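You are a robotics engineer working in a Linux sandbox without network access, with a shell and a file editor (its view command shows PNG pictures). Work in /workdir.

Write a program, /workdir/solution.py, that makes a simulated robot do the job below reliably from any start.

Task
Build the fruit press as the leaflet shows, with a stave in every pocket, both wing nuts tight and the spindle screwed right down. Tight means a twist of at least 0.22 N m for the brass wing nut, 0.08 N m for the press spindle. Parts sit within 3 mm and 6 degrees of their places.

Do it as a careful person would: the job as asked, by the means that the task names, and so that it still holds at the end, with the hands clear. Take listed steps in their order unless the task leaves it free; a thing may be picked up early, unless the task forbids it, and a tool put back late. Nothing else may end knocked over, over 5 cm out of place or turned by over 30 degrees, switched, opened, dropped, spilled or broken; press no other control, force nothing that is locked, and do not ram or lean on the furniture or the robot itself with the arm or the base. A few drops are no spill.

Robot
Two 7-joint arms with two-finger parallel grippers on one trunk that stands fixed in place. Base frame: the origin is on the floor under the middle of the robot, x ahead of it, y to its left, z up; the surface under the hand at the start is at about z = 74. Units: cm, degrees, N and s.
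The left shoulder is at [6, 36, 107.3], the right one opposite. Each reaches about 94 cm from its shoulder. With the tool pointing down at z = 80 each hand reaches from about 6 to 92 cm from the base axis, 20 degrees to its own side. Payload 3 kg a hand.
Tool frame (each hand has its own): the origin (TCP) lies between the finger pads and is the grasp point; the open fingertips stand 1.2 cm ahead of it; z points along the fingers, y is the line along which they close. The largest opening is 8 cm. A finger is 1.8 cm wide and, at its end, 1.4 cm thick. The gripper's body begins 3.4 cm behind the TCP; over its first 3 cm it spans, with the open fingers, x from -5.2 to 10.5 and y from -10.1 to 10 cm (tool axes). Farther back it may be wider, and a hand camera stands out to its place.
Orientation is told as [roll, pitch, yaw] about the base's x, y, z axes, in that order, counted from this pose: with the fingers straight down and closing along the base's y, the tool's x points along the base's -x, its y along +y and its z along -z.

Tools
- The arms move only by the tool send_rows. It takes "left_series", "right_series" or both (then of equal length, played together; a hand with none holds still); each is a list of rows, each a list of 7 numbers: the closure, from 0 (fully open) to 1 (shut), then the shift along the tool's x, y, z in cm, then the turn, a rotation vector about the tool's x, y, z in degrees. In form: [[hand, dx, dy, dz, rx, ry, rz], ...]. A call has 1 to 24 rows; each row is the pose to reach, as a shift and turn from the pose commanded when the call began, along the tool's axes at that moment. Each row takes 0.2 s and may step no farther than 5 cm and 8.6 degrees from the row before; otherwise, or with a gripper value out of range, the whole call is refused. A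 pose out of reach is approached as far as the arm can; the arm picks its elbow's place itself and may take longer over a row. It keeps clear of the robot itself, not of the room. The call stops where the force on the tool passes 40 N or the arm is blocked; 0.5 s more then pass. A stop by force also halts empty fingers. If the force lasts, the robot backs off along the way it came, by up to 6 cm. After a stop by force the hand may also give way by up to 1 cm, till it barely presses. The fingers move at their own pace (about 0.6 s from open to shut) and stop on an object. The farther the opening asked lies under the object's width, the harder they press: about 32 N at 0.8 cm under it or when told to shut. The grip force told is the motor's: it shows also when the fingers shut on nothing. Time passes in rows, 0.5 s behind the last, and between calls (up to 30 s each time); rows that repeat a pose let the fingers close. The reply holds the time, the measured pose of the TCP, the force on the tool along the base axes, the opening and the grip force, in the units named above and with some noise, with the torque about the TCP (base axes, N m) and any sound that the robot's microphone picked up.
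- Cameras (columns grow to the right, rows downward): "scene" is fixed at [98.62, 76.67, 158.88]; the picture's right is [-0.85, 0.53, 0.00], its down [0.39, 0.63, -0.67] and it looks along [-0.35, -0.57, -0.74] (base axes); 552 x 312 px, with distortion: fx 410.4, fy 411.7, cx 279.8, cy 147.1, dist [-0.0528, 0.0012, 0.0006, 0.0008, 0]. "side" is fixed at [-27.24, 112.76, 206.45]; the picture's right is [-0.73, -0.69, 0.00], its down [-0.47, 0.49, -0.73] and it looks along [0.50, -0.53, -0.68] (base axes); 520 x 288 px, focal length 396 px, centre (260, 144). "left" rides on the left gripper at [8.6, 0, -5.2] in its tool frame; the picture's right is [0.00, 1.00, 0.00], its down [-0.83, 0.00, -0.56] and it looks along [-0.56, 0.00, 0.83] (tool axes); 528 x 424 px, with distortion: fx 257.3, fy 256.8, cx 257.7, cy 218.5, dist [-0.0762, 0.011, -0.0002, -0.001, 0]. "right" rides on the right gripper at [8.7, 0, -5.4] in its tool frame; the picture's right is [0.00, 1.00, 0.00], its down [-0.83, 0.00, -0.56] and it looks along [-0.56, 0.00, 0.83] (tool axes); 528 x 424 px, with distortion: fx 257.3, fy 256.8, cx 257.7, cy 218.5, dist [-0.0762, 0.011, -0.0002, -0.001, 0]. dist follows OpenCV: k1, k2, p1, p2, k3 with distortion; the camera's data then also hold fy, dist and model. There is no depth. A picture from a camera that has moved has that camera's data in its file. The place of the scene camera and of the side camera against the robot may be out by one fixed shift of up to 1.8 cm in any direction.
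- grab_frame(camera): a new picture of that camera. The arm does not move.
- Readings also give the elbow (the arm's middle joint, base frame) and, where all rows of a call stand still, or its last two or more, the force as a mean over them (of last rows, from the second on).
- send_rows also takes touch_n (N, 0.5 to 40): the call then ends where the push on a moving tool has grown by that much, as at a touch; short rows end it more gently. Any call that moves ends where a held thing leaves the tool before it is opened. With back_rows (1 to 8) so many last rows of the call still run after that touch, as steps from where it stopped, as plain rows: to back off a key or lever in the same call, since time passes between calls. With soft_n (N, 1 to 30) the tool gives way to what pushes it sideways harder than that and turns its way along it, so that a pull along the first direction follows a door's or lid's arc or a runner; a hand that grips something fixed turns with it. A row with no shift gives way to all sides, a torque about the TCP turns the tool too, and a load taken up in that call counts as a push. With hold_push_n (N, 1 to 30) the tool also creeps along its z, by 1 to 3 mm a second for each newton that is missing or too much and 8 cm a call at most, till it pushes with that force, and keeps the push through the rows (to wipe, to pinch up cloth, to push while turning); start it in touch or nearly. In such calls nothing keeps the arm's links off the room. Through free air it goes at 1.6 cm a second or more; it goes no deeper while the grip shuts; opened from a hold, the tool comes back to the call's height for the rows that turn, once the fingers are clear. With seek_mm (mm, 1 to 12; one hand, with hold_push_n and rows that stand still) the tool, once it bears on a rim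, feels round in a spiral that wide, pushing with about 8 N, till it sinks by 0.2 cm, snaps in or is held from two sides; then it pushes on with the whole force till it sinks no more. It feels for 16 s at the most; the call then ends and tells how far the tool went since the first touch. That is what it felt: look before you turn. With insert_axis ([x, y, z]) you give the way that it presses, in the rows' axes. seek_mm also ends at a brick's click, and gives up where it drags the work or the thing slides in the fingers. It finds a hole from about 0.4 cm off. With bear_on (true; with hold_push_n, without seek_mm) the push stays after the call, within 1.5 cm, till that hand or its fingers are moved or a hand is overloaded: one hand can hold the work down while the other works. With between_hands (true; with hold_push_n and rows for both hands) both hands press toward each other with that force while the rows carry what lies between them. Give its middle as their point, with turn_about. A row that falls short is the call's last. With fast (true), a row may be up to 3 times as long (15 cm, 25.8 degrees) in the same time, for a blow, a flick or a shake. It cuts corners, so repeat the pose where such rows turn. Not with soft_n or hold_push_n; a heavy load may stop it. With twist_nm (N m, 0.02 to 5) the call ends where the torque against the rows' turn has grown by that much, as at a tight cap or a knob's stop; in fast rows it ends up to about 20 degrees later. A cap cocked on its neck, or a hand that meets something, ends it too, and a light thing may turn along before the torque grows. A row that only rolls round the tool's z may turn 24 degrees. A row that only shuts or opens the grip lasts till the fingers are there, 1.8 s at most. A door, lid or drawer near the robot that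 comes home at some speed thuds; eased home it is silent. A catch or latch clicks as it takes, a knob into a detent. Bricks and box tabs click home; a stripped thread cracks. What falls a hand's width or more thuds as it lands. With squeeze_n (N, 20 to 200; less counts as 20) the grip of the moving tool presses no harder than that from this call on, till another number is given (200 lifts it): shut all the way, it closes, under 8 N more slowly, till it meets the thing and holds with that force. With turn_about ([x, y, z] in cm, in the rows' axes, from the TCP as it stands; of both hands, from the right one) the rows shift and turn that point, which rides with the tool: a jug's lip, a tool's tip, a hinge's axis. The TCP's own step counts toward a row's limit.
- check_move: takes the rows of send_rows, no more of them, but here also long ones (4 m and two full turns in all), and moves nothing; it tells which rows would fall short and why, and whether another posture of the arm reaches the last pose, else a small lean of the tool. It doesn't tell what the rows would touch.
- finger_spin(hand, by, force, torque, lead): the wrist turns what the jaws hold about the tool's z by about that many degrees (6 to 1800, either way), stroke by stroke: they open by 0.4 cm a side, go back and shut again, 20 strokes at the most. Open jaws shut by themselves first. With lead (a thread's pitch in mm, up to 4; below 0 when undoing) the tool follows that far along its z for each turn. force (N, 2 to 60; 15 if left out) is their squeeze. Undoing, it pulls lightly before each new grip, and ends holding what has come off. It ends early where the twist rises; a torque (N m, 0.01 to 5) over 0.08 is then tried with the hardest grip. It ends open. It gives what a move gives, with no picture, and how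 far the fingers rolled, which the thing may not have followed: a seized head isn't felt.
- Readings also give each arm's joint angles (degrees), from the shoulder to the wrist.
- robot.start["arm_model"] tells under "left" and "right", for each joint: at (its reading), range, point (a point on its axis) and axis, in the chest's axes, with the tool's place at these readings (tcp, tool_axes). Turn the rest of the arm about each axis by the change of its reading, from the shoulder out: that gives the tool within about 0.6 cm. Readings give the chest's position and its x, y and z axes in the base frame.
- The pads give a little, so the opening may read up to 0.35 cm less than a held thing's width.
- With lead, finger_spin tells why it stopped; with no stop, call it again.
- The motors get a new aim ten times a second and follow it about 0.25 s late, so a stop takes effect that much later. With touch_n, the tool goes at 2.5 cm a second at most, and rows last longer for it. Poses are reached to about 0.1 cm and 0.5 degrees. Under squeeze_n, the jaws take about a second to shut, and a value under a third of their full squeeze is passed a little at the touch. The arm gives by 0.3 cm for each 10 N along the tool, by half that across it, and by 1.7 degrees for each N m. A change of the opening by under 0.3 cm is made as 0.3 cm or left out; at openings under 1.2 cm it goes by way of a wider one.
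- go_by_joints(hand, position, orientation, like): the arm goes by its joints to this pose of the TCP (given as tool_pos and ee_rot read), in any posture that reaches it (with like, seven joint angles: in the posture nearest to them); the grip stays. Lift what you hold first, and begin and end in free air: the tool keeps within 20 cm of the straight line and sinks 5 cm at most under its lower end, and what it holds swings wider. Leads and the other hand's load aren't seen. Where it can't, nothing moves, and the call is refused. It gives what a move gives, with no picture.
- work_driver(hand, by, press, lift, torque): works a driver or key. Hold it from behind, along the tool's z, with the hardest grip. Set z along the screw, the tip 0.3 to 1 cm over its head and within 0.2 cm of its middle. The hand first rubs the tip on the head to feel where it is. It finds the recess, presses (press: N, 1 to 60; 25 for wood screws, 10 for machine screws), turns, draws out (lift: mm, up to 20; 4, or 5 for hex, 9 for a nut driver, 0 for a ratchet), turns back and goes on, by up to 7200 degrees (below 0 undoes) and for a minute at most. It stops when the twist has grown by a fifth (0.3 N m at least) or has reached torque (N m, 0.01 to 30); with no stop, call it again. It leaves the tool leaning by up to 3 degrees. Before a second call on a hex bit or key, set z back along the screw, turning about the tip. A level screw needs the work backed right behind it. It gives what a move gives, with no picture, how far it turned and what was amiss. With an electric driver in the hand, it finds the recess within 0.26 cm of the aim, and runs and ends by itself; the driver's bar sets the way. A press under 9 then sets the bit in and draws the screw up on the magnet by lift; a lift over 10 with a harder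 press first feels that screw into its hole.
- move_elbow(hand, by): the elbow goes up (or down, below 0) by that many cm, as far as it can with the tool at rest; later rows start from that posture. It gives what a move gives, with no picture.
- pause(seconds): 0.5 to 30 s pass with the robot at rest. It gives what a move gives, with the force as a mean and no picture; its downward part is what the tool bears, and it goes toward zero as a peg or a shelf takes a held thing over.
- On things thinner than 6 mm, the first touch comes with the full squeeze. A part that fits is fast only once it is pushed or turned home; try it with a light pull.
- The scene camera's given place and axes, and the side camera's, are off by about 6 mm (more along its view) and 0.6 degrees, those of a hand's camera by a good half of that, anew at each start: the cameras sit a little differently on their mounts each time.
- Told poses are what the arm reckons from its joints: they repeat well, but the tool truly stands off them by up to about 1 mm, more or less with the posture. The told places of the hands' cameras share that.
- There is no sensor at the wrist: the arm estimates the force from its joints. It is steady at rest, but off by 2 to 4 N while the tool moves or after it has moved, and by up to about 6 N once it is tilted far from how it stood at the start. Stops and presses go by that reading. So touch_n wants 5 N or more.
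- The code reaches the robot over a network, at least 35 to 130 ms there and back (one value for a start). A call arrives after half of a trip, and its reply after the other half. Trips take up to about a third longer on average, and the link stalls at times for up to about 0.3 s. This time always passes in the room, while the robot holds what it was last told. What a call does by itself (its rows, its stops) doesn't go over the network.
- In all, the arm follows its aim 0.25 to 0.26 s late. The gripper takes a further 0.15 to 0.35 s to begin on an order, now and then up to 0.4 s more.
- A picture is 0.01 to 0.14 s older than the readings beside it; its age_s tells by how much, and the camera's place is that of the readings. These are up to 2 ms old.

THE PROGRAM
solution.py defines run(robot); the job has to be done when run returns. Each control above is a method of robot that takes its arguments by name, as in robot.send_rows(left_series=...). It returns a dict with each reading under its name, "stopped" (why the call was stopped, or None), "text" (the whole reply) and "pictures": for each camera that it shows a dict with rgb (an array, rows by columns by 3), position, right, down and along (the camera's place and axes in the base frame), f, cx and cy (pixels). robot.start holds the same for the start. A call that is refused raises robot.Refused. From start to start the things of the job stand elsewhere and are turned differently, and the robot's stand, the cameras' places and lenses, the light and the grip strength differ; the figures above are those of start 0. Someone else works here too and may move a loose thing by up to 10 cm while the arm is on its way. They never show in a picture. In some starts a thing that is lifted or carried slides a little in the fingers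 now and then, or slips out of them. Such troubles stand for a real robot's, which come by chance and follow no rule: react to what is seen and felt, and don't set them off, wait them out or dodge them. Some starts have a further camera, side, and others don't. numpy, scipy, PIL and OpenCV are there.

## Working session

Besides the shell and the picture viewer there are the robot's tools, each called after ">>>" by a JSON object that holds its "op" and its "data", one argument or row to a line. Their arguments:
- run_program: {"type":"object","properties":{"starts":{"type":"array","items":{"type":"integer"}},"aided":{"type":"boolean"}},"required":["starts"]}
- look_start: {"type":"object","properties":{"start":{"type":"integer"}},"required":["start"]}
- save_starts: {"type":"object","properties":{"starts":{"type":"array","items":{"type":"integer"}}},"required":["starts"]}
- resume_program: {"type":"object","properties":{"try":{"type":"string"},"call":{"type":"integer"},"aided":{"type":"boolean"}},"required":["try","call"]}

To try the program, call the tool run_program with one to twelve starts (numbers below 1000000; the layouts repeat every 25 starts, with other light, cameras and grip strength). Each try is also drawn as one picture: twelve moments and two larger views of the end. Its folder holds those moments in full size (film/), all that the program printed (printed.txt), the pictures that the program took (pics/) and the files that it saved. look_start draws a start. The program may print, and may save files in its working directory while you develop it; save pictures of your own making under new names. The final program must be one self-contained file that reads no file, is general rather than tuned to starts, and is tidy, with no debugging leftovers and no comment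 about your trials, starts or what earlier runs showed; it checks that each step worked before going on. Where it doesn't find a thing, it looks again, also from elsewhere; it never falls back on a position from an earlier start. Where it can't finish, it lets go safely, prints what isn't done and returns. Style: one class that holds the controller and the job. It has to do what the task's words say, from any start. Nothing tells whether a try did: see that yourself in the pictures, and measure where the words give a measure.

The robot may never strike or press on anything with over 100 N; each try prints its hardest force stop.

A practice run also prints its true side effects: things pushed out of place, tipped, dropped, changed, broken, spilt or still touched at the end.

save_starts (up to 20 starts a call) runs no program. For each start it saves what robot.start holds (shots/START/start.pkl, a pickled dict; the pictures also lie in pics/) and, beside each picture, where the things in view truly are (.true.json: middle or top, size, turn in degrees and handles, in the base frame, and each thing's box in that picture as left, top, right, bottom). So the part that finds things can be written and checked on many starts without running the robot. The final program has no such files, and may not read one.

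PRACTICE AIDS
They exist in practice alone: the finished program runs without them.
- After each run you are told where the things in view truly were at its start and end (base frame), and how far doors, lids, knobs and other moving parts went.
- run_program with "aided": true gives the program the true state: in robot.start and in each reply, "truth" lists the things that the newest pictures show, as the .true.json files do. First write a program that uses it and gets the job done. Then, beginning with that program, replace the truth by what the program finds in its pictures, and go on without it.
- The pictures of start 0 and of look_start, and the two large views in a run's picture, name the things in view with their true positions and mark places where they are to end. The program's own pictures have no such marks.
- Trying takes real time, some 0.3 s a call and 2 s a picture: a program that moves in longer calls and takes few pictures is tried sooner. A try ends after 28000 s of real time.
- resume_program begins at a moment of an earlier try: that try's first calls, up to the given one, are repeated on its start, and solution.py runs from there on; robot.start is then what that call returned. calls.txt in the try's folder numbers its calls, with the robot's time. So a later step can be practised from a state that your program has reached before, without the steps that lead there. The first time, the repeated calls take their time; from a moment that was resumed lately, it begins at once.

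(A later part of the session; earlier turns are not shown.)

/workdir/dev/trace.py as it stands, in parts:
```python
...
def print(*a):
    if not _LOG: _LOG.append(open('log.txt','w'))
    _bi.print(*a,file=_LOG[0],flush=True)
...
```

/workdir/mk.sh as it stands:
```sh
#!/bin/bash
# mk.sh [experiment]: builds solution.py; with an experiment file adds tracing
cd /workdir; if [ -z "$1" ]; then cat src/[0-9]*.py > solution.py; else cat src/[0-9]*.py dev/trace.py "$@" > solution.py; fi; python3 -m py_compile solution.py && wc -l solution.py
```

```bash
cd /workdir; python3 - <<'E'
import glob
d={}
for f in sorted(glob.glob('runs/05[789]_start*/state_prepare_pan.pkl')):
    d[int(f.split('start')[1].split('/')[0])%25]=f
print(sorted(d)); open('tmp/states.txt','w').write('\n'.join(d[k] for k in sorted(d))+'\n')
E
(cat tmp/states.txt | xargs python3 tmp/dry.py 0 2 > tmp/dryA.txt 2>&1 &) ; (cat tmp/states.txt | xargs python3 tmp/dry.py 2 4 > tmp/dryB.txt 2>&1 &) ; sleep 420; cat tmp/dryA.txt tmp/dryB.txt | cut -c1-260
```

```text
[0, 1, 2, 3, 4, 5, 6, 7, 8, 9, 10, 11, 12, 13, 14, 15, 16, 17, 18, 19, 20, 21, 22, 23, 24]
059_start125 0 4s |; move spindle [54.  0.]->[74. -6.]; stand pan
057_start101 0 3s |; move hoop [ 87. -18.]->[ 83. -17.]; stand pan
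057_start102 0 3s move spindle [ 53. -10.]->[ 59. -51.]; |; stand pan
057_start103 0 4s |; move spindle [ 49. -27.]->[ 54. -43.]; stand pan
058_start104 0 4s |; move spindle [54. -8.]->[ 68. -18.]; stand pan
058_start105 0 4s |; move spindle [47. -9.]->[ 59. -20.]; stand pan
058_start106 0 14s |; move drain [93. 23.]->[67. 58.]; move plate [89. 49.]->[72. 58.]
058_start107 0 4s |; move spindle [ 48. -11.]->[ 62. -27.]; stand pan
058_start108 0 4s move spindle [64. -8.]->[ 66. -45.]; |; DRAG beam [-7.  0.  0.]; stand pan
058_start109 0 3s |; move spindle [ 53. -27.]->[ 60. -46.]; stand pan
059_start135 0 8s |; move plate [89. 50.]->[71. 62.]; move spindle [ 62. -24.]->[ 73. -38.]; stand pan
058_start111 0 12s |; move drain [92. 35.]->[68. 60.]; move plate [92. 61.]->[72. 60.]; move spindle [67. -6.]->[ 73. -33.]; stand pan
058_start112 0 7s |; move plate [90. 50.]->[68. 71.]; stand pan
058_start113 0 13s |; move drain [86. -6.]->[ 70. -15.]; move plate [94. 38.]->[70. 61.]; move spindle [ 54. -19.]->[ 59. -38.]; stand pan
059_start139 0 7s |; move plate [90. 47.]->[72. 58.]; stand pan
058_start115 0 3s |; move spindle [ 59. -21.]->[ 66. -41.]; stand pan
059_start116 0 7s |; move drain [86.  4.]->[74. 51.]
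059_start117 0 3s |; move spindle [51. -4.]->[ 62. -33.]; stand pan
059_start118 0 8s |; move plate [88. 36.]->[71. 56.]; move spindle [ 52. -29.]->[ 66. -47.]; stand pan
059_start119 0 3s |; move spindle [ 67. -10.]->[ 77. -34.]; stand pan
059_start120 0 10s |; move drain [90. 15.]->[79. 22.]; move plate [92. 31.]->[67. 62.]; stand pan
059_start121 0 2s |; stand pan
059_start122 0 3s |; move spindle [63. -3.]->[ 69. -31.]; stand pan
059_start123 0 2s |; stand pan
059_start124 0 3s |; move spindle [ 62. -10.]->[ 67. -37.]; stand pan
059_start125 1 5s |; [hoop at [ 78. -17.]]; [plate at [68. 44.]]; [beam at [ 81. -33.]]; [first nut at [ 44. -13.]]; [spindle at [54.  4.]]; DRAG spindle [ 6. -4.  0.]; stand pan
057_start101 1 2s |; [hoop at [ 94. -23.]]; move hoop [ 94. -23.]->[ 83. -17.]; stand pan
057_start102 1 7s move spindle [ 53. -10.]->[ 59. -51.]; |; [hoop at [77. -8.]]; [plate at [93. 55.]]; move plate [93. 55.]->[78. 47.]; [second nut at [ 50. -28.]]; stand pan
057_start103 1 3s |; [drain at [72. 21.]]; [beam at [ 81. -63.]]; [first nut at [ 58. -39.]]; [second nut at [ 56. -47.]]; move spindle [ 49. -27.]->[ 54. -43.]; stand pan
058_start104 1 8s |; [drain at [73. 21.]]; [hoop at [ 76. -23.]]; [plate at [87. 39.]]; move plate [87. 39.]->[78. 37.]; move spindle [54. -8.]->[ 68. -18.]; stand pan
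058_start105 1 3s |; [plate at [71. 40.]]; [first nut at [ 49. -25.]]; move spindle [47. -9.]->[ 59. -20.]; stand pan
058_start106 1 6s |; move drain [93. 23.]->[67. 58.]; [plate at [85. 45.]]
058_start107 1 3s |; [plate at [78. 58.]]; [second nut at [ 73. -26.]]; move spindle [ 48. -11.]->[ 62. -27.]; stand pan
058_start108 1 4s move spindle [64. -8.]->[ 66. -45.]; |; [drain at [84. 32.]]; [beam at [ 96. -34.]]; DRAG beam [-13.   3.   0.]; [first nut at [ 68. -21.]]; [spindle at [ 70. -51.]]; stand pan
058_start109 1 3s |; [drain at [83. 24.]]; [hoop at [ 80. -33.]]; [first nut at [ 56. -39.]]; [spindle at [ 49. -37.]]; move spindle [ 49. -37.]->[ 54. -46.]; stand pan
059_start135 1 9s |; [plate at [94. 45.]]; move plate [94. 45.]->[71. 62.]; [beam at [ 87. -38.]]; [first nut at [ 68. -21.]]; move spindle [ 62. -24.]->[ 73. -38.]; [spindle at [ 72. -44.]]; move spindle [ 72. -44.]->[ 75. -46.]; stand pan
058_start111 1 12s |; move drain [92. 35.]->[68. 60.]; [plate at [84. 59.]]; move plate [84. 59.]->[72. 60.]; [first nut at [ 64. -26.]]; move spindle [67. -6.]->[ 73. -33.]; stand pan
058_start112 1 7s |; move plate [90. 50.]->[68. 71.]; [first nut at [ 70. -20.]]; [second nut at [ 59. -29.]]; [spindle at [ 59. -44.]]; stand pan
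058_start113 1 15s |; move drain [86. -6.]->[ 70. -15.]; [hoop at [ 80. -34.]]; move plate [94. 38.]->[70. 61.]; [first nut at [ 70. -25.]]; [second nut at [ 51. -37.]]; [spindle at [ 56. -25.]]; stand pan
059_start139 1 8s |; [hoop at [ 89. -12.]]; move plate [90. 47.]->[72. 58.]; [beam at [ 80. -50.]]; [first nut at [ 71. -21.]]; [spindle at [ 59. -39.]]; stand pan
058_start115 1 3s |; [drain at [77. 34.]]; [second nut at [ 60. -42.]]; move spindle [ 59. -21.]->[ 66. -41.]; stand pan
059_start116 1 7s |; move drain [86.  4.]->[74. 51.]
059_start117 1 6s |; [plate at [81. 42.]]; [beam at [ 84. -39.]]; [first nut at [ 62. -27.]]; [second nut at [ 49. -28.]]; [spindle at [56. -7.]]; DRAG spindle [-6.  3.  0.]; move spindle [50. -4.]->[ 62. -33.]; stand pan
059_start118 1 17s |; [drain at [93. 19.]]; DRAG drain None; FAIL boxed
059_start119 1 3s |; [beam at [ 61. -38.]]; [spindle at [ 61. -12.]]; stand pan
059_start120 1 10s |; [drain at [83. 12.]]; [hoop at [ 89. -16.]]; [plate at [95. 23.]]; DRAG plate [-13.   3.   0.]; [first nut at [ 70. -15.]]; [second nut at [ 63. -40.]]; [spindle at [ 61. -24.]]; stand pan
059_start121 1 9s |; [drain at [87. 20.]]; [hoop at [ 84. -25.]]; [plate at [90. 31.]]; move plate [90. 31.]->[72. 51.]; [first nut at [ 67. -47.]]; [second nut at [ 71. -35.]]; stand pan
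059_start122 1 4s |; [hoop at [82. -9.]]; [second nut at [ 54. -20.]]; move spindle [63. -3.]->[ 69. -31.]; stand pan
059_start123 1 3s |; [drain at [49.  5.]]; [hoop at [ 75. -23.]]; [beam at [ 77. -44.]]; [second nut at [ 51. -32.]]; [spindle at [50. -6.]]; move spindle [50. -6.]->[ 69. -23.]; stand pan
059_start124 1 9s |; [drain at [85. 35.]]; [hoop at [ 94. -21.]]; DRAG hoop [-10.  -3.   0.]; [first nut at [ 76. -28.]]; [spindle at [58. -5.]]; move spindle [58. -5.]->[ 66. -30.]; stand pan
059_start125 2 3s |; [drain at [82. 40.]]; [plate at [70. 52.]]; [beam at [ 86. -44.]]; [spindle at [46. -0.]]; move spindle [46. -0.]->[ 53. -28.]; stand pan
057_start101 2 4s |; [drain at [89. 38.]]; [hoop at [ 91. -13.]]; move hoop [ 91. -13.]->[ 83. -17.]; [beam at [ 83. -33.]]; [first nut at [ 68. -17.]]; [second nut at [ 54. -19.]]; [spindle at [ 59. -35.]]; stand pan
057_start102 2 4s move spindle [ 53. -10.]->[ 59. -51.]; |; [drain at [76. 39.]]; [hoop at [85. -9.]]; move hoop [85. -9.]->[ 78. -21.]; [plate at [84. 46.]]; [spindle at [ 63. -50.]]; stand pan
057_start103 2 2s |; [plate at [72. 48.]]; [beam at [ 80. -57.]]; [spindle at [ 55. -32.]]; stand pan
058_start104 2 3s |; [hoop at [ 83. -26.]]; [plate at [74. 44.]]; [beam at [ 59. -49.]]; [first nut at [ 64. -31.]]; [spindle at [ 52. -14.]]; stand pan
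058_start105 2 5s |; [hoop at [ 63. -19.]]; [plate at [69. 41.]]; [beam at [ 67. -49.]]; [first nut at [ 55. -24.]]; [second nut at [38.  1.]]; [spindle at [43. -9.]]; move spindle [43. -9.]->[ 62. -16.]; stand pan
058_start106 2 9s |; [drain at [88. 21.]]; [hoop at [ 86. -25.]]; move plate [89. 49.]->[72. 58.]; [beam at [ 79. -57.]]; [second nut at [ 64. -32.]]
058_start107 2 4s |; [drain at [77. 40.]]; [hoop at [86. -8.]]; [plate at [65. 61.]]; [second nut at [ 70. -18.]]; move spindle [ 48. -11.]->[ 62. -27.]; stand pan
058_start108 2 6s move spindle [64. -8.]->[ 66. -45.]; |; [drain at [79. 29.]]; [hoop at [ 74. -19.]]; DRAG beam [-7.  0.  0.]; [first nut at [ 58. -14.]]; [second nut at [ 64. -32.]]; [spindle at [ 69. -48.]]; move spindle [ 69. -48.]->[ 70. -52.]; stand pan
058_start109 2 3s |; [drain at [83. 21.]]; [plate at [82. 36.]]; [second nut at [ 56. -32.]]; [spindle at [ 50. -20.]]; move spindle [ 50. -20.]->[ 77. -25.]; stand pan
059_start135 2 15s |; [drain at [92. 31.]]; move drain [92. 31.]->[67. 62.]; [plate at [95. 48.]]; DRAG plate [-13.   0.   0.]; [beam at [ 74. -48.]]; [first nut at [ 75. -14.]]; move spindle [ 62. -24.]->[ 73. -38.]; stand pan
058_start111 2 13s |; move drain [92. 35.]->[68. 60.]; [plate at [87. 62.]]; move plate [87. 62.]->[72. 60.]; [first nut at [ 68. -39.]]; move spindle [67. -6.]->[ 73. -33.]; stand pan
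058_start112 2 15s |; [drain at [88. 31.]]; [plate at [99. 48.]]; DRAG plate None; FAIL boxed
058_start113 2 8s |; [drain at [81. -4.]]; move plate [94. 38.]->[70. 61.]; [beam at [ 66. -53.]]; [spindle at [ 57. -28.]]; stand pan
059_start139 2 15s |; [hoop at [ 85. -15.]]; [plate at [97. 46.]]; DRAG plate [-10.  -3.   0.]; move plate [87. 44.]->[72. 58.]; [beam at [ 77. -34.]]; [first nut at [ 66. -33.]]; [second nut at [ 64. -33.]]; stand pan
058_start115 2 3s |; [drain at [87. 27.]]; [hoop at [ 89. -25.]]; [beam at [ 81. -49.]]; [second nut at [ 50. -31.]]; [spindle at [ 50. -27.]]; move spindle [ 50. -27.]->[ 59. -40.]; stand pan
059_start116 2 6s |; move drain [86.  4.]->[74. 51.]; [hoop at [ 72. -29.]]; [beam at [ 80. -58.]]; [first nut at [ 71. -32.]]
059_start117 2 3s |; [drain at [77. 31.]]; [plate at [84. 42.]]; [beam at [ 79. -37.]]; [first nut at [ 54. -29.]]; [second nut at [ 55. -23.]]; [spindle at [48. -7.]]; move spindle [48. -7.]->[ 59. -32.]; stand pan
059_start118 2 7s |; [drain at [87. 12.]]; move drain [87. 12.]->[71. 56.]; [plate at [79. 33.]]; [beam at [ 81. -55.]]; [spindle at [ 55. -24.]]; move spindle [ 55. -24.]->[ 65. -47.]; stand pan
059_start119 2 3s |; [drain at [82. 31.]]; [hoop at [ 91. -34.]]; [beam at [ 72. -54.]]; [first nut at [ 79. -32.]]; [second nut at [ 58. -36.]]; [spindle at [62. -9.]]; move spindle [62. -9.]->[ 63. -39.]; stand pan
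059_start120 2 7s |; [drain at [82. 12.]]; [hoop at [ 87. -19.]]; [plate at [89. 34.]]; move plate [89. 34.]->[71. 62.]; [second nut at [ 61. -36.]]; stand pan
059_start121 2 2s |; [drain at [85. 17.]]; [first nut at [ 75. -42.]]; stand pan
059_start122 2 3s |; [hoop at [ 78. -10.]]; [plate at [79. 38.]]; [beam at [ 76. -40.]]; [first nut at [ 62. -28.]]; [spindle at [67. -1.]]; move spindle [67. -1.]->[ 68. -21.]; stand pan
059_start123 2 7s |; [drain at [52. 14.]]; [hoop at [ 76. -20.]]; [plate at [85. 27.]]; move plate [85. 27.]->[78. 33.]; [beam at [ 75. -50.]]; stand pan
059_start124 2 2s |; [drain at [81. 32.]]; [beam at [ 76. -47.]]; [first nut at [ 76. -14.]]; [spindle at [ 69. -16.]]; move spindle [ 69. -16.]->[ 71. -29.]; stand pan
059_start125 3 15s |; [drain at [93. 37.]]; DRAG drain None; FAIL boxed
057_start101 3 7s |; [hoop at [ 92. -17.]]; DRAG hoop [-10.   0.   0.]; [beam at [ 85. -40.]]; [first nut at [ 73. -14.]]; [second nut at [56. -9.]]; stand pan
057_start102 3 3s move spindle [ 53. -10.]->[ 59. -51.]; |; [beam at [ 75. -42.]]; [spindle at [ 57. -49.]]; stand pan
057_start103 3 3s |; [drain at [80. 22.]]; [first nut at [ 54. -38.]]; [second nut at [ 44. -41.]]; [spindle at [ 45. -35.]]; move spindle [ 45. -35.]->[ 54. -42.]; stand pan
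058_start104 3 3s |; [drain at [80. 16.]]; [hoop at [ 77. -23.]]; [beam at [ 63. -50.]]; [first nut at [ 70. -27.]]; [second nut at [ 49. -29.]]; [spindle at [58. -2.]]; stand pan
058_start105 3 4s |; [hoop at [ 59. -16.]]; [plate at [73. 39.]]; [beam at [ 65. -51.]]; [second nut at [42. -5.]]; move spindle [47. -9.]->[ 59. -20.]; stand pan
058_start106 3 2s |; [drain at [87. 24.]]; [hoop at [ 91. -29.]]; [plate at [86. 52.]]; [beam at [ 91. -53.]]
058_start107 3 4s |; [drain at [80. 45.]]; [beam at [ 83. -34.]]; [second nut at [ 70. -25.]]; [spindle at [ 51. -18.]]; move spindle [ 51. -18.]->[ 62. -27.]; stand pan
058_start108 3 4s move spindle [64. -8.]->[ 66. -45.]; |; [hoop at [ 78. -11.]]; [beam at [ 87. -40.]]; [second nut at [ 69. -31.]]; [spindle at [ 73. -45.]]; move spindle [ 73. -45.]->[ 76. -48.]; stand pan
058_start109 3 3s |; [plate at [85. 42.]]; [second nut at [ 44. -34.]]; move spindle [ 53. -27.]->[ 60. -46.]; stand pan
059_start135 3 8s |; move plate [89. 50.]->[71. 62.]; move spindle [ 62. -24.]->[ 73. -38.]; [spindle at [ 71. -47.]]; stand pan
058_start111 3 15s |; move drain [92. 35.]->[68. 60.]; [hoop at [ 97. -13.]]; DRAG hoop None; FAIL boxed
058_start112 3 10s |; [drain at [87. 30.]]; [hoop at [ 84. -11.]]; move hoop [ 84. -11.]->[ 75. -21.]; move plate [90. 50.]->[68. 71.]; [second nut at [ 56. -33.]]; stand pan
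058_start113 3 10s |; [drain at [83. -6.]]; [hoop at [ 76. -28.]]; [plate at [100.  36.]]; DRAG plate None; FAIL boxed
059_start139 3 11s |; [plate at [96. 54.]]; DRAG plate [-13.  -3.   0.]; stand pan
058_start115 3 3s |; [drain at [82. 22.]]; [second nut at [ 50. -36.]]; move spindle [ 59. -21.]->[ 66. -41.]; stand pan
059_start116 3 14s |; [drain at [89.  6.]]; DRAG drain None; FAIL boxed
059_start117 3 4s |; [drain at [83. 27.]]; [hoop at [ 70. -10.]]; [plate at [84. 48.]]; [beam at [ 78. -37.]]; [first nut at [ 58. -31.]]; [second nut at [ 49. -20.]]; move spindle [51. -4.]->[ 62. -33.]; stand pan
059_start118 3 18s |; [drain at [92. 18.]]; DRAG drain None; FAIL boxed
059_start119 3 8s |; [drain at [77. 18.]]; [hoop at [ 99. -28.]]; DRAG hoop None; FAIL boxed
059_start120 3 11s |; move drain [90. 15.]->[79. 22.]; [plate at [91. 27.]]; move plate [91. 27.]->[71. 62.]; [spindle at [ 64. -25.]]; stand pan
059_start121 3 3s |; [drain at [88. 21.]]; [plate at [85. 30.]]; [beam at [ 84. -68.]]; DRAG beam [-6.  3.  0.]; [first nut at [ 72. -44.]]; stand pan
059_start122 3 7s |; [drain at [85. 15.]]; [plate at [89. 41.]]; move plate [89. 41.]->[75. 39.]; [second nut at [ 56. -18.]]; move spindle [63. -3.]->[ 69. -31.]; stand pan
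059_start123 3 2s |; [hoop at [ 78. -23.]]; [plate at [86. 32.]]; [second nut at [ 53. -32.]]; [spindle at [54. -3.]]; stand pan
059_start124 3 7s |; [hoop at [ 91. -13.]]; DRAG hoop [-7. -2.  0.]; [beam at [ 70. -45.]]; [first nut at [ 79. -16.]]; move spindle [ 62. -10.]->[ 67. -37.]; stand pan
```

```bash
cd /workdir; ./mk.sh dev/x17.py
```

```text
2022 solution.py
```

>>> {"op": "run_program", "data": {
  "starts": [120,126,127,128,129,130,131,132,133,134,136,137],
  "aided": true
}}

```text
start 120: the program ran to its end; ended at 1501 s after 898 calls; force stops 0; side effects: none; picture: runs/061_start120/film.png
truly, at the start (base frame, cm): press pan middle [68.8, 6.7, 81.7], turned 63.0 degrees; drain plate middle [90.0, 14.7, 75.3], turned 16.0 degrees; beech stave middle [59.8, 44.6, 79.0], turned -90.0 degrees; beech stave middle [59.8, 39.2, 79.0], turned -90.0 degrees; beech stave middle [59.8, 33.8, 79.0], turned -90.0 degrees; beech stave middle [59.7, 28.4, 79.0], turned -90.0 degrees; beech stave middle [64.8, 44.6, 79.0], turned -90.0 degrees; beech stave middle [64.8, 39.2, 79.0], turned -90.0 degrees; beech stave middle [64.8, 33.8, 79.0], turned -90.0 degrees; beech stave middle [64.7, 28.4, 79.0], turned -90.0 degrees; beech stave middle [69.8, 44.6, 79.0], turned -90.0 degrees; beech stave middle [69.8, 39.2, 79.0], turned -90.0 degrees; beech stave middle [69.8, 33.8, 79.0], turned -90.0 degrees; beech stave middle [69.7, 28.4, 79.0], turned -90.0 degrees; red hoop middle [83.3, -19.8, 74.8], turned -109.0 degrees; pressure plate middle [92.0, 30.5, 76.7], turned -50.0 degrees
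truly, at the end (base frame, cm): press pan middle [66.7, 5.5, 81.7], turned 122.0 degrees; drain plate middle [65.7, 4.8, 78.3], turned 108.0 degrees; beech stave middle [64.1, 9.9, 81.5], turned 18.0 degrees; beech stave middle [66.8, 10.0, 81.5], turned -12.0 degrees; beech stave middle [69.2, 8.7, 81.5], turned -43.0 degrees; beech stave middle [70.6, 6.4, 81.5], turned -73.0 degrees; beech stave middle [70.8, 3.7, 81.5], turned -103.0 degrees; beech stave middle [69.5, 1.3, 81.5], turned -133.0 degrees; beech stave middle [67.3, -0.1, 81.5], turned -163.0 degrees; beech stave middle [64.6, -0.2, 81.5], turned -13.0 degrees; beech stave middle [62.1, 1.1, 81.5], turned -43.0 degrees; beech stave middle [60.7, 3.3, 81.5], turned -73.0 degrees; beech stave middle [60.6, 6.0, 81.5], turned -103.0 degrees; beech stave middle [61.8, 8.4, 81.5], turned -133.0 degrees; red hoop middle [65.6, 4.9, 85.4], turned -57.0 degrees; pressure plate middle [65.7, 4.8, 82.3], turned -2.0 degrees
RECHECK first nut True lag 37 z-home 0.07 back 0.37
RECHECK second nut True lag 34 z-home 0.07 back 0.34
RECHECK spindle True lag 13 z-home 0.01 back 0.11 0.13
Trouble: the spindle is not where it was seen.
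The press is built.

start 126: the program ran to its end; ended at 1477 s after 866 calls; force stops 0; side effects: none; picture: runs/061_start126/film.png
truly, at the start (base frame, cm): press pan middle [76.0, 16.2, 81.7], turned 172.0 degrees; drain plate middle [82.6, 38.8, 75.3], turned 58.0 degrees; beech stave middle [56.8, 51.6, 79.0], turned -84.0 degrees; beech stave middle [57.3, 46.2, 79.0], turned -84.0 degrees; beech stave middle [57.9, 40.8, 79.0], turned -84.0 degrees; beech stave middle [58.4, 35.5, 79.0], turned -84.0 degrees; beech stave middle [61.7, 52.1, 79.0], turned -84.0 degrees; beech stave middle [62.3, 46.7, 79.0], turned -84.0 degrees; beech stave middle [62.9, 41.4, 79.0], turned -84.0 degrees; beech stave middle [63.4, 36.0, 79.0], turned -84.0 degrees; beech stave middle [66.7, 52.6, 79.0], turned -84.0 degrees; beech stave middle [67.3, 47.2, 79.0], turned -84.0 degrees; beech stave middle [67.8, 41.9, 79.0], turned -84.0 degrees; beech stave middle [68.4, 36.5, 79.0], turned -84.0 degrees; red hoop middle [86.8, -17.6, 74.8], turned 12.0 degrees; pressure plate middle [77.5, 61.4, 76.7], turned -75.0 degrees
truly, at the end (base frame, cm): press pan middle [65.2, 12.3, 81.7], turned 133.0 degrees; drain plate middle [64.3, 11.5, 78.3], turned 26.0 degrees; beech stave middle [64.5, 16.7, 81.5], turned -3.0 degrees; beech stave middle [67.1, 15.9, 81.5], turned -32.0 degrees; beech stave middle [68.9, 13.9, 81.5], turned -63.0 degrees; beech stave middle [69.5, 11.2, 81.5], turned -92.0 degrees; beech stave middle [68.7, 8.7, 81.5], turned -122.0 degrees; beech stave middle [66.7, 6.9, 81.5], turned -152.0 degrees; beech stave middle [64.1, 6.3, 81.5], turned -2.0 degrees; beech stave middle [61.5, 7.1, 81.5], turned -32.0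 degrees; beech stave middle [59.6, 9.1, 81.5], turned -62.0 degrees; beech stave middle [59.0, 11.7, 81.5], turned -92.0 degrees; beech stave middle [59.9, 14.3, 81.5], turned -122.0 degrees; red hoop middle [64.4, 11.5, 85.4], turned 133.0 degrees; pressure plate middle [64.3, 11.6, 82.3], turned -136.0 degrees; press crossbar middle [64.3, 11.4, 88.4], turned -47.0 degrees
RECHECK first nut True lag 35 z-home 0.07 back 0.25 0.30
RECHECK second nut True lag 36 z-home 0.08 back 0.23 0.35
RECHECK spindle True lag 36 z-home 0.01 back 0.14
The press is built.

start 127: the program ran to its end; ended at 1554 s after 932 calls; force stops 0; side effects: none; picture: runs/061_start127/film.png
truly, at the start (base frame, cm): press pan middle [73.9, 14.1, 81.7], turned 104.0 degrees; drain plate middle [74.4, 41.5, 75.3], turned -178.0 degrees; beech stave middle [51.7, 51.4, 79.0], turned -90.0 degrees; beech stave middle [51.7, 46.0, 79.0], turned -90.0 degrees; beech stave middle [51.7, 40.6, 79.0], turned -90.0 degrees; beech stave middle [51.7, 35.2, 79.0], turned -90.0 degrees; beech stave middle [56.7, 51.4, 79.0], turned -90.0 degrees; beech stave middle [56.7, 46.0, 79.0], turned -90.0 degrees; beech stave middle [56.7, 40.6, 79.0], turned -90.0 degrees; beech stave middle [56.7, 35.2, 79.0], turned -90.0 degrees; beech stave middle [61.7, 51.4, 79.0], turned -90.0 degrees; beech stave middle [61.7, 46.0, 79.0], turned -90.0 degrees; beech stave middle [61.7, 40.6, 79.0], turned -90.0 degrees; beech stave middle [61.7, 35.2, 79.0], turned -90.0 degrees; red hoop middle [80.0, -16.4, 74.8], turned 141.0 degrees; pressure plate middle [86.9, 50.2, 76.7], turned 20.0 degrees
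truly, at the end (base frame, cm): press pan middle [61.9, 10.5, 81.7], turned 132.0 degrees; drain plate middle [61.0, 9.6, 78.3], turned 149.0 degrees; beech stave middle [58.6, 14.3, 81.5], turned -152.0 degrees; beech stave middle [61.3, 14.9, 81.5], turned -2.0 degrees; beech stave middle [63.9, 14.0, 81.5], turned -33.0 degrees; beech stave middle [65.7, 12.1, 81.5], turned -63.0 degrees; beech stave middle [66.3, 9.5, 81.5], turned -93.0 degrees; beech stave middle [65.5, 6.8, 81.5], turned -123.0 degrees; beech stave middle [63.5, 5.0, 81.5], turned -153.0 degrees; beech stave middle [60.8, 4.4, 81.5], turned -3.0 degrees; beech stave middle [58.3, 5.2, 81.5], turned -33.0 degrees; beech stave middle [56.4, 7.2, 81.5], turned -63.0 degrees; beech stave middle [55.8, 9.9, 81.5], turned -93.0 degrees; beech stave middle [56.6, 12.5, 81.5], turned -123.0 degrees; red hoop middle [61.1, 9.6, 85.4], turned 133.0 degrees; pressure plate middle [61.0, 9.6, 82.3], turned -58.0 degrees
RECHECK first nut True lag 39 z-home 0.07 back 0.13 0.31
RECHECK second nut True lag 40 z-home -0.00 back 0.19 0.25 0.38
RECHECK spindle True lag 33 z-home -0.01 back 0.13
Trouble: the hoop slipped out of the fingers.
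Trouble: the hoop is not seen in its place.
Trouble: the beam slipped out of the fingers.
Trouble: the second nut slipped out of the fingers.
The press is built.

start 128: the program ran to its end; ended at 1363 s after 814 calls; force stops 0; side effects: none; picture: runs/061_start128/film.png
truly, at the start (base frame, cm): press pan middle [60.8, -0.5, 81.7], turned 81.0 degrees; drain plate middle [79.1, 25.4, 75.3], turned -111.0 degrees; beech stave middle [49.7, 34.8, 79.0], turned -83.0 degrees; beech stave middle [50.4, 29.5, 79.0], turned -83.0 degrees; beech stave middle [51.0, 24.1, 79.0], turned -83.0 degrees; beech stave middle [51.7, 18.7, 79.0], turned -83.0 degrees; beech stave middle [54.7, 35.4, 79.0], turned -83.0 degrees; beech stave middle [55.3, 30.1, 79.0], turned -83.0 degrees; beech stave middle [56.0, 24.7, 79.0], turned -83.0 degrees; beech stave middle [56.6, 19.4, 79.0], turned -83.0 degrees; beech stave middle [59.6, 36.0, 79.0], turned -83.0 degrees; beech stave middle [60.3, 30.7, 79.0], turned -83.0 degrees; beech stave middle [61.0, 25.3, 79.0], turned -83.0 degrees; beech stave middle [61.6, 20.0, 79.0], turned -83.0 degrees; red hoop middle [78.4, -31.1, 74.8], turned 85.0 degrees; pressure plate middle [76.4, 42.8, 76.7], turned 64.0 degrees
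truly, at the end (base frame, cm): press pan middle [60.8, -0.5, 81.7], turned 81.0 degrees; drain plate middle [59.7, -0.4, 78.3], turned -105.0 degrees; beech stave middle [61.8, 4.5, 81.5], turned -24.0 degrees; beech stave middle [63.9, 2.8, 81.5], turned -54.0 degrees; beech stave middle [64.8, 0.2, 81.5], turned -84.0 degrees; beech stave middle [64.4, -2.4, 81.5], turned -114.0 degrees; beech stave middle [62.7, -4.5, 81.5], turned -144.0 degrees; beech stave middle [60.2, -5.5, 81.5], turned 6.0 degrees; beech stave middle [57.5, -5.1, 81.5], turned -24.0 degrees; beech stave middle [55.4, -3.4, 81.5], turned -54.0 degrees; beech stave middle [54.4, -0.8, 81.5], turned -84.0 degrees; beech stave middle [54.9, 1.8, 81.5], turned -114.0 degrees; beech stave middle [56.6, 3.9, 81.5], turned -144.0 degrees; beech stave middle [59.1, 4.9, 81.5], turned 6.0 degrees; red hoop middle [59.7, -0.3, 85.4], turned 81.0 degrees; pressure plate middle [59.6, -0.3, 82.3], turned 54.0 degrees
RECHECK first nut True lag 33 z-home 0.07 back 0.29
RECHECK second nut True lag 32 z-home 0.07 back 0.23 0.23 0.56
RECHECK spindle True lag 17 z-home -0.02 back 0.09 0.12
The press is built.

start 129: the program ran to its end; ended at 1507 s after 863 calls; force stops 0; side effects: none; picture: runs/061_start129/film.png
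truly, at the start (base frame, cm): press pan middle [71.3, 1.3, 81.7], turned -97.0 degrees; drain plate middle [75.0, 23.9, 75.3], turned -19.0 degrees; beech stave middle [53.3, 41.1, 79.0], turned -88.0 degrees; beech stave middle [53.5, 35.8, 79.0], turned -88.0 degrees; beech stave middle [53.7, 30.4, 79.0], turned -88.0 degrees; beech stave middle [53.9, 25.0, 79.0], turned -88.0 degrees; beech stave middle [58.3, 41.3, 79.0], turned -88.0 degrees; beech stave middle [58.5, 35.9, 79.0], turned -88.0 degrees; beech stave middle [58.7, 30.5, 79.0], turned -88.0 degrees; beech stave middle [58.9, 25.1, 79.0], turned -88.0 degrees; beech stave middle [63.3, 41.5, 79.0], turned -88.0 degrees; beech stave middle [63.5, 36.1, 79.0], turned -88.0 degrees; beech stave middle [63.7, 30.7, 79.0], turned -88.0 degrees; beech stave middle [63.9, 25.3, 79.0], turned -88.0 degrees; red hoop middle [73.1, -25.3, 74.8], turned 90.0 degrees; pressure plate middle [79.0, 44.4, 76.7], turned 33.0 degrees
truly, at the end (base frame, cm): press pan middle [63.3, 0.8, 81.7], turned -80.0 degrees; drain plate middle [64.5, 0.9, 78.3], turned -5.0 degrees; beech stave middle [64.0, -4.2, 81.5], turned -5.0 degrees; beech stave middle [61.5, -3.3, 81.5], turned -35.0 degrees; beech stave middle [59.7, -1.2, 81.5], turned -65.0 degrees; beech stave middle [59.3, 1.5, 81.5], turned -96.0 degrees; beech stave middle [60.2, 4.0, 81.5], turned -125.0 degrees; beech stave middle [67.5, 5.3, 81.5], turned -35.0 degrees; beech stave middle [69.3, 3.1, 81.5], turned -65.0 degrees; beech stave middle [69.7, 0.5, 81.5], turned -95.0 degrees; beech stave middle [68.8, -2.1, 81.5], turned -126.0 degrees; beech stave middle [66.7, -3.8, 81.5], turned -156.0 degrees; red hoop middle [64.5, 1.0, 85.4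], turned 100.0 degrees; pressure plate middle [64.5, 1.0, 82.3], turned -31.0 degrees; press crossbar middle [64.5, 0.9, 88.4], turned -81.0 degrees; brass wing nut middle [66.3, -9.9, 89.6], turned 88.0 degrees
RECHECK first nut True lag 36 z-home 0.07 back 0.24 0.44
RECHECK second nut True lag 37 z-home 0.07 back 0.28
RECHECK spindle True lag 32 z-home 0.02 back 0.13
Trouble: the drain slipped out of the fingers.
The press is built.

start 130: the program ran to its end; ended at 1488 s after 838 calls; force stops 0; side effects: none; picture: runs/061_start130/film.png
truly, at the start (base frame, cm): press pan middle [50.7, 12.6, 81.7], turned -170.0 degrees; drain plate middle [68.1, 31.5, 75.3], turned 149.0 degrees; beech stave middle [41.9, 43.2, 79.0], turned -70.0 degrees; beech stave middle [43.8, 38.1, 79.0], turned -70.0 degrees; beech stave middle [45.6, 33.0, 79.0], turned -70.0 degrees; beech stave middle [47.4, 27.9, 79.0], turned -70.0 degrees; beech stave middle [46.7, 44.8, 79.0], turned -70.0 degrees; beech stave middle [48.5, 39.8, 79.0], turned -70.0 degrees; beech stave middle [50.3, 34.7, 79.0], turned -70.0 degrees; beech stave middle [52.1, 29.6, 79.0], turned -70.0 degrees; beech stave middle [51.4, 46.5, 79.0], turned -70.0 degrees; beech stave middle [53.2, 41.5, 79.0], turned -70.0 degrees; beech stave middle [55.0, 36.4, 79.0], turned -70.0 degrees; beech stave middle [56.8, 31.3, 79.0], turned -70.0 degrees; red hoop middle [63.1, -14.5, 74.8], turned 92.0 degrees; pressure plate middle [70.5, 45.3, 76.7], turned 161.0 degrees
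truly, at the end (base frame, cm): press pan middle [50.6, 12.7, 81.7], turned -170.0 degrees; drain plate middle [50.9, 11.5, 78.3], turned 161.0 degrees; beech stave middle [45.6, 11.9, 81.5], turned -94.0 degrees; beech stave middle [46.6, 14.4, 81.5], turned -125.0 degrees; beech stave middle [48.6, 16.3, 81.5], turned -155.0 degrees; beech stave middle [51.3, 16.8, 81.5], turned -5.0 degrees; beech stave middle [53.8, 15.8, 81.5], turned -34.0 degrees; beech stave middle [55.6, 13.8, 81.5], turned -65.0 degrees; beech stave middle [56.1, 11.1, 81.5], turned -94.0 degrees; beech stave middle [55.2, 8.5, 81.5], turned -125.0 degrees; beech stave middle [53.1, 6.8, 81.5], turned -155.0 degrees; beech stave middle [50.5, 6.3, 81.5], turned -5.0 degrees; beech stave middle [47.9, 7.2, 81.5], turned -35.0 degrees; beech stave middle [46.1, 9.3, 81.5], turned -65.0 degrees; red hoop middle [50.9, 11.6, 85.4], turned -169.0 degrees; pressure plate middle [50.9, 11.5, 82.3], turned 80.0 degrees
RECHECK first nut True lag 34 z-home 0.07 back 0.17 0.29
RECHECK second nut True lag 34 z-home 0.07 back 0.17 0.29
RECHECK spindle True lag 36 z-home 0.04 back 0.14
Trouble: the plate is not where it was seen.
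Trouble: the spindle does not lie as it did.
The press is built.

start 131: the program ran to its end; ended at 1541 s after 880 calls; force stops 0; side effects: none; picture: runs/061_start131/film.png
truly, at the start (base frame, cm): press pan middle [73.1, 3.0, 81.7], turned -173.0 degrees; drain plate middle [92.8, 23.5, 75.3], turned 108.0 degrees; beech stave middle [60.5, 43.3, 79.0], turned -99.0 degrees; beech stave middle [59.7, 38.0, 79.0], turned -99.0 degrees; beech stave middle [58.9, 32.7, 79.0], turned -99.0 degrees; beech stave middle [58.1, 27.3, 79.0], turned -99.0 degrees; beech stave middle [65.5, 42.6, 79.0], turned -99.0 degrees; beech stave middle [64.7, 37.2, 79.0], turned -99.0 degrees; beech stave middle [63.9, 31.9, 79.0], turned -99.0 degrees; beech stave middle [63.1, 26.6, 79.0], turned -99.0 degrees; beech stave middle [70.4, 41.8, 79.0], turned -99.0 degrees; beech stave middle [69.6, 36.5, 79.0], turned -99.0 degrees; beech stave middle [68.8, 31.2, 79.0], turned -99.0 degrees; beech stave middle [68.0, 25.8, 79.0], turned -99.0 degrees; red hoop middle [88.0, -27.2, 74.8], turned 41.0 degrees; pressure plate middle [89.3, 49.0, 76.7], turned -32.0 degrees
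truly, at the end (base frame, cm): press pan middle [65.8, 7.0, 81.7], turned 137.0 degrees; drain plate middle [65.1, 6.1, 78.3], turned -145.0 degrees; beech stave middle [62.2, 10.5, 81.5], turned -148.0 degrees; beech stave middle [64.8, 11.4, 81.5], turned 2.0 degrees; beech stave middle [67.4, 10.8, 81.5], turned -28.0 degrees; beech stave middle [69.4, 8.9, 81.5], turned -58.0 degrees; beech stave middle [70.3, 6.3, 81.5], turned -88.0 degrees; beech stave middle [69.7, 3.7, 81.5], turned -117.0 degrees; beech stave middle [67.8, 1.7, 81.5], turned -148.0 degrees; beech stave middle [65.2, 0.9, 81.5], turned 2.0 degrees; beech stave middle [62.6, 1.5, 81.5], turned -28.0 degrees; beech stave middle [60.6, 3.3, 81.5], turned -58.0 degrees; beech stave middle [59.8, 5.9, 81.5], turned -87.0 degrees; beech stave middle [60.4, 8.6, 81.5], turned -118.0 degrees; red hoop middle [65.1, 6.2, 85.4], turned 138.0 degrees; pressure plate middle [65.1, 6.1, 82.3], turned 30.0 degrees
RECHECK first nut True lag 33 z-home 0.07 back 0.30
RECHECK second nut True lag 34 z-home 0.07 back 0.24 0.30
RECHECK spindle True lag 30 z-home 0.01 back 0.12 0.08 0.10 0.06 -0.00 0.08
Trouble: the drain is boxed in.
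The press is built.

start 132: the program ran to its end; ended at 1503 s after 904 calls; force stops 1, the hardest at 40 N; side effects: none; picture: runs/061_start132/film.png
truly, at the start (base frame, cm): press pan middle [66.7, 11.0, 81.7], turned -3.0 degrees; drain plate middle [81.3, 40.0, 75.3], turned 168.0 degrees; beech stave middle [57.5, 52.8, 79.0], turned -108.0 degrees; beech stave middle [55.8, 47.7, 79.0], turned -108.0 degrees; beech stave middle [54.1, 42.6, 79.0], turned -108.0 degrees; beech stave middle [52.4, 37.5, 79.0], turned -108.0 degrees; beech stave middle [62.2, 51.3, 79.0], turned -108.0 degrees; beech stave middle [60.6, 46.1, 79.0], turned -108.0 degrees; beech stave middle [58.9, 41.0, 79.0], turned -108.0 degrees; beech stave middle [57.2, 35.9, 79.0], turned -108.0 degrees; beech stave middle [67.0, 49.7, 79.0], turned -108.0 degrees; beech stave middle [65.3, 44.6, 79.0], turned -108.0 degrees; beech stave middle [63.6, 39.4, 79.0], turned -108.0 degrees; beech stave middle [61.9, 34.3, 79.0], turned -108.0 degrees; red hoop middle [81.0, -9.1, 74.8], turned -80.0 degrees; pressure plate middle [73.1, 63.6, 76.7], turned -73.0 degrees
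truly, at the end (base frame, cm): press pan middle [59.6, 11.2, 81.7], turned -43.0 degrees; drain plate middle [60.5, 12.1, 78.3], turned 139.0 degrees; beech stave middle [63.2, 7.6, 81.5], turned -148.0 degrees; beech stave middle [60.6, 6.8, 81.5], turned 2.0 degrees; beech stave middle [58.0, 7.5, 81.5], turned -28.0 degrees; beech stave middle [56.0, 9.3, 81.5], turned -58.0 degrees; beech stave middle [55.2, 11.9, 81.5], turned -87.0 degrees; beech stave middle [55.8, 14.5, 81.5], turned -118.0 degrees; beech stave middle [57.7, 16.5, 81.5], turned -148.0 degrees; beech stave middle [60.3, 17.3, 81.5], turned 2.0 degrees; beech stave middle [62.9, 16.7, 81.5], turned -28.0 degrees; beech stave middle [64.8, 14.8, 81.5], turned -58.0 degrees; beech stave middle [65.7, 12.2, 81.5], turned -88.0 degrees; beech stave middle [65.1, 9.6, 81.5], turned -118.0 degrees; red hoop middle [60.5, 12.1, 85.4], turned -43.0 degrees; pressure plate middle [60.5, 12.2, 82.3], turned -131.0 degrees
RECHECK first nut True lag 34 z-home 0.09 back 0.52
RECHECK second nut True lag 34 z-home 0.08 back 0.32
RECHECK spindle True lag 18 z-home 0.01 back 0.12 0.16
The press is built.

start 133: the program ran to its end; ended at 1522 s after 900 calls; force stops 0; side effects: none; picture: runs/061_start133/film.png
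truly, at the start (base frame, cm): press pan middle [79.1, 12.5, 81.7], turned -6.0 degrees; drain plate middle [76.2, 31.6, 75.3], turned -3.0 degrees; beech stave middle [57.4, 44.4, 79.0], turned -87.0 degrees; beech stave middle [57.7, 39.0, 79.0], turned -87.0 degrees; beech stave middle [58.0, 33.6, 79.0], turned -87.0 degrees; beech stave middle [58.2, 28.2, 79.0], turned -87.0 degrees; beech stave middle [62.4, 44.6, 79.0], turned -87.0 degrees; beech stave middle [62.7, 39.2, 79.0], turned -87.0 degrees; beech stave middle [63.0, 33.8, 79.0], turned -87.0 degrees; beech stave middle [63.2, 28.5, 79.0], turned -87.0 degrees; beech stave middle [67.4, 44.9, 79.0], turned -87.0 degrees; beech stave middle [67.7, 39.5, 79.0], turned -87.0 degrees; beech stave middle [68.0, 34.1, 79.0], turned -87.0 degrees; beech stave middle [68.2, 28.7, 79.0], turned -87.0 degrees; red hoop middle [79.8, -18.8, 74.8], turned -90.0 degrees; pressure plate middle [80.5, 44.4, 76.7], turned 5.0 degrees
truly, at the end (base frame, cm): press pan middle [64.0, 11.0, 81.7], turned -44.0 degrees; drain plate middle [65.0, 11.9, 78.3], turned 73.0 degrees; beech stave middle [67.6, 7.4, 81.5], turned -149.0 degrees; beech stave middle [65.0, 6.7, 81.5], turned 1.0 degrees; beech stave middle [62.4, 7.3, 81.5], turned -29.0 degrees; beech stave middle [60.4, 9.2, 81.5], turned -59.0 degrees; beech stave middle [59.6, 11.8, 81.5], turned -89.0 degrees; beech stave middle [60.3, 14.4, 81.5], turned -119.0 degrees; beech stave middle [62.2, 16.4, 81.5], turned -149.0 degrees; beech stave middle [64.8, 17.1, 81.5], turned 1.0 degrees; beech stave middle [67.4, 16.5, 81.5], turned -29.0 degrees; beech stave middle [69.4, 14.6, 81.5], turned -59.0 degrees; beech stave middle [70.1, 12.0, 81.5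], turned -89.0 degrees; beech stave middle [69.5, 9.4, 81.5], turned -119.0 degrees; red hoop middle [64.9, 12.0, 85.4], turned -44.0 degrees; pressure plate middle [64.9, 11.9, 82.3], turned -40.0 degrees
RECHECK first nut True lag 35 z-home 0.07 back 0.15 0.39
RECHECK second nut True lag 34 z-home 0.07 back 0.25 0.33
RECHECK spindle True lag 31 z-home 0.06 back 0.01 0.10 0.09 0.03 -0.01 -0.03
The press is built.

start 134: the program ran to its end; ended at 1763 s after 1028 calls; force stops 2, the hardest at 44 N; side effects: none; picture: runs/061_start134/film.png
truly, at the start (base frame, cm): press pan middle [61.9, -0.6, 81.7], turned -33.0 degrees; drain plate middle [78.7, 22.9, 75.3], turned -98.0 degrees; beech stave middle [51.0, 41.9, 79.0], turned -91.0 degrees; beech stave middle [50.9, 36.5, 79.0], turned -91.0 degrees; beech stave middle [50.8, 31.1, 79.0], turned -91.0 degrees; beech stave middle [50.7, 25.7, 79.0], turned -91.0 degrees; beech stave middle [56.0, 41.8, 79.0], turned -91.0 degrees; beech stave middle [55.9, 36.4, 79.0], turned -91.0 degrees; beech stave middle [55.8, 31.0, 79.0], turned -91.0 degrees; beech stave middle [55.7, 25.6, 79.0], turned -91.0 degrees; beech stave middle [61.0, 41.8, 79.0], turned -91.0 degrees; beech stave middle [60.9, 36.4, 79.0], turned -91.0 degrees; beech stave middle [60.8, 31.0, 79.0], turned -91.0 degrees; beech stave middle [60.7, 25.6, 79.0], turned -91.0 degrees; red hoop middle [76.4, -27.6, 74.8], turned -127.0 degrees; pressure plate middle [80.2, 39.3, 76.7], turned 139.0 degrees
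truly, at the end (base frame, cm): press pan middle [61.9, -0.6, 81.7], turned -32.0 degrees; drain plate middle [62.5, 0.4, 78.3], turned -99.0 degrees; beech stave middle [63.8, -4.6, 81.5], turned 13.0 degrees; beech stave middle [61.1, -4.5, 81.5], turned -17.0 degrees; beech stave middle [66.1, -3.4, 81.5], turned -137.0 degrees; beech stave middle [58.9, -3.1, 81.5], turned -47.0 degrees; beech stave middle [57.6, -0.8, 81.5], turned -77.0 degrees; beech stave middle [57.6, 1.9, 81.5], turned -107.0 degrees; beech stave middle [59.0, 4.2, 81.5], turned -137.0 degrees; beech stave middle [61.3, 5.5, 81.5], turned -167.0 degrees; beech stave middle [64.0, 5.4, 81.5], turned -17.0 degrees; beech stave middle [66.4, 4.0, 81.5], turned -47.0 degrees; beech stave middle [67.6, 1.6, 81.5], turned -77.0 degrees; beech stave middle [67.6, -1.1, 81.5], turned -107.0 degrees; red hoop middle [62.9, 0.7, 85.5], turned 146.0 degrees; pressure plate middle [62.4, 0.5, 82.3], turned 108.0 degrees
RECHECK first nut True lag 35 z-home 0.07 back 0.29
RECHECK second nut True lag 36 z-home 0.06 back 0.28
RECHECK spindle True lag 31 z-home 0.04 back 0.16
Trouble: the left hand was stopped on its way: stopped in row 8 (left hand): the force on the tool passed its limit at 44 N (the readings are from aft
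Trouble: the stave 10 is not seen in the fingers.
Trouble: the stave 10 does not go in.
Trouble: the spindle does not lie as it did.
The press is built.

start 136: the program ran to its end; ended at 1741 s after 984 calls; force stops 0; side effects: none; picture: runs/061_start136/film.png
truly, at the start (base frame, cm): press pan middle [79.6, 11.2, 81.7], turned 3.0 degrees; drain plate middle [92.3, 35.0, 75.3], turned -69.0 degrees; beech stave middle [64.7, 44.2, 79.0], turned -82.0 degrees; beech stave middle [65.5, 38.9, 79.0], turned -82.0 degrees; beech stave middle [66.2, 33.5, 79.0], turned -82.0 degrees; beech stave middle [66.9, 28.1, 79.0], turned -82.0 degrees; beech stave middle [69.7, 44.9, 79.0], turned -82.0 degrees; beech stave middle [70.4, 39.5, 79.0], turned -82.0 degrees; beech stave middle [71.1, 34.2, 79.0], turned -82.0 degrees; beech stave middle [71.9, 28.8, 79.0], turned -82.0 degrees; beech stave middle [74.6, 45.5, 79.0], turned -82.0 degrees; beech stave middle [75.4, 40.2, 79.0], turned -82.0 degrees; beech stave middle [76.1, 34.8, 79.0], turned -82.0 degrees; beech stave middle [76.8, 29.5, 79.0], turned -82.0 degrees; red hoop middle [91.2, -16.2, 74.8], turned -120.0 degrees; pressure plate middle [91.5, 60.5, 76.7], turned 133.0 degrees
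truly, at the end (base frame, cm): press pan middle [68.7, 4.5, 81.7], turned -50.0 degrees; drain plate middle [69.7, 5.2, 78.3], turned 1.0 degrees; beech stave middle [71.9, 0.6, 81.5], turned -154.0 degrees; beech stave middle [69.2, 0.1, 81.5], turned -5.0 degrees; beech stave middle [66.7, 1.0, 81.5], turned -35.0 degrees; beech stave middle [64.9, 3.0, 81.5], turned -64.0 degrees; beech stave middle [64.4, 5.7, 81.5], turned -94.0 degrees; beech stave middle [65.3, 8.2, 81.5], turned -124.0 degrees; beech stave middle [67.4, 10.0, 81.5], turned -155.0 degrees; beech stave middle [70.1, 10.5, 81.5], turned -5.0 degrees; beech stave middle [72.6, 9.6, 81.5], turned -35.0 degrees; beech stave middle [74.4, 7.6, 81.5], turned -65.0 degrees; beech stave middle [74.9, 4.8, 81.5], turned -94.0 degrees; beech stave middle [73.9, 2.3, 81.5], turned -125.0 degrees; red hoop middle [69.7, 5.4, 85.4], turned -50.0 degrees; pressure plate middle [69.7, 5.3, 82.3], turned 173.0 degrees
RECHECK first nut True lag 38 z-home 0.01 back 0.03 0.34
RECHECK second nut True lag 36 z-home 0.07 back 0.18 0.40
RECHECK spindle True lag 36 z-home 0.01 back 0.13
Trouble: the plate did not follow the fingers.
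Trouble: the first nut slipped out of the fingers.
The press is built.

start 137: the program ran to its end; ended at 1613 s after 927 calls; force stops 0; side effects: none; picture: runs/061_start137/film.png
truly, at the start (base frame, cm): press pan middle [72.3, 15.6, 81.7], turned 92.0 degrees; drain plate middle [89.1, 27.4, 75.3], turned 89.0 degrees; beech stave middle [60.2, 52.2, 79.0], turned -77.0 degrees; beech stave middle [61.4, 46.9, 79.0], turned -77.0 degrees; beech stave middle [62.6, 41.6, 79.0], turned -77.0 degrees; beech stave middle [63.8, 36.4, 79.0], turned -77.0 degrees; beech stave middle [65.1, 53.3, 79.0], turned -77.0 degrees; beech stave middle [66.3, 48.0, 79.0], turned -77.0 degrees; beech stave middle [67.5, 42.7, 79.0], turned -77.0 degrees; beech stave middle [68.7, 37.5, 79.0], turned -77.0 degrees; beech stave middle [70.0, 54.4, 79.0], turned -77.0 degrees; beech stave middle [71.2, 49.1, 79.0], turned -77.0 degrees; beech stave middle [72.4, 43.9, 79.0], turned -77.0 degrees; beech stave middle [73.6, 38.6, 79.0], turned -77.0 degrees; red hoop middle [80.6, -11.7, 74.8], turned 146.0 degrees; pressure plate middle [90.3, 49.9, 76.7], turned 36.0 degrees
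truly, at the end (base frame, cm): press pan middle [64.3, 13.8, 81.7], turned 131.0 degrees; drain plate middle [63.3, 13.1, 78.3], turned -170.0 degrees; beech stave middle [61.0, 17.8, 81.5], turned -154.0 degrees; beech stave middle [63.7, 18.3, 81.5], turned -4.0 degrees; beech stave middle [66.3, 17.4, 81.5], turned -34.0 degrees; beech stave middle [68.1, 15.4, 81.5], turned -64.0 degrees; beech stave middle [68.6, 12.7, 81.5], turned -94.0 degrees; beech stave middle [67.7, 10.2, 81.5], turned -124.0 degrees; beech stave middle [65.7, 8.4, 81.5], turned -154.0 degrees; beech stave middle [63.1, 7.8, 81.5], turned -4.0 degrees; beech stave middle [60.4, 8.7, 81.5], turned -34.0 degrees; beech stave middle [58.7, 10.8, 81.5], turned -64.0 degrees; beech stave middle [58.1, 13.4, 81.5], turned -94.0 degrees; beech stave middle [59.0, 15.9, 81.5], turned -124.0 degrees; red hoop middle [63.3, 13.1, 85.4], turned 131.0 degrees; pressure plate middle [63.4, 13.1, 82.3], turned 92.0 degrees
RECHECK first nut True lag 35 z-home 0.07 back 0.31
RECHECK second nut True lag 35 z-home 0.03 back 0.18 0.39
RECHECK spindle True lag 31 z-home -0.03 back 0.14
Trouble: the second nut slipped out of the fingers.
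The press is built.
```

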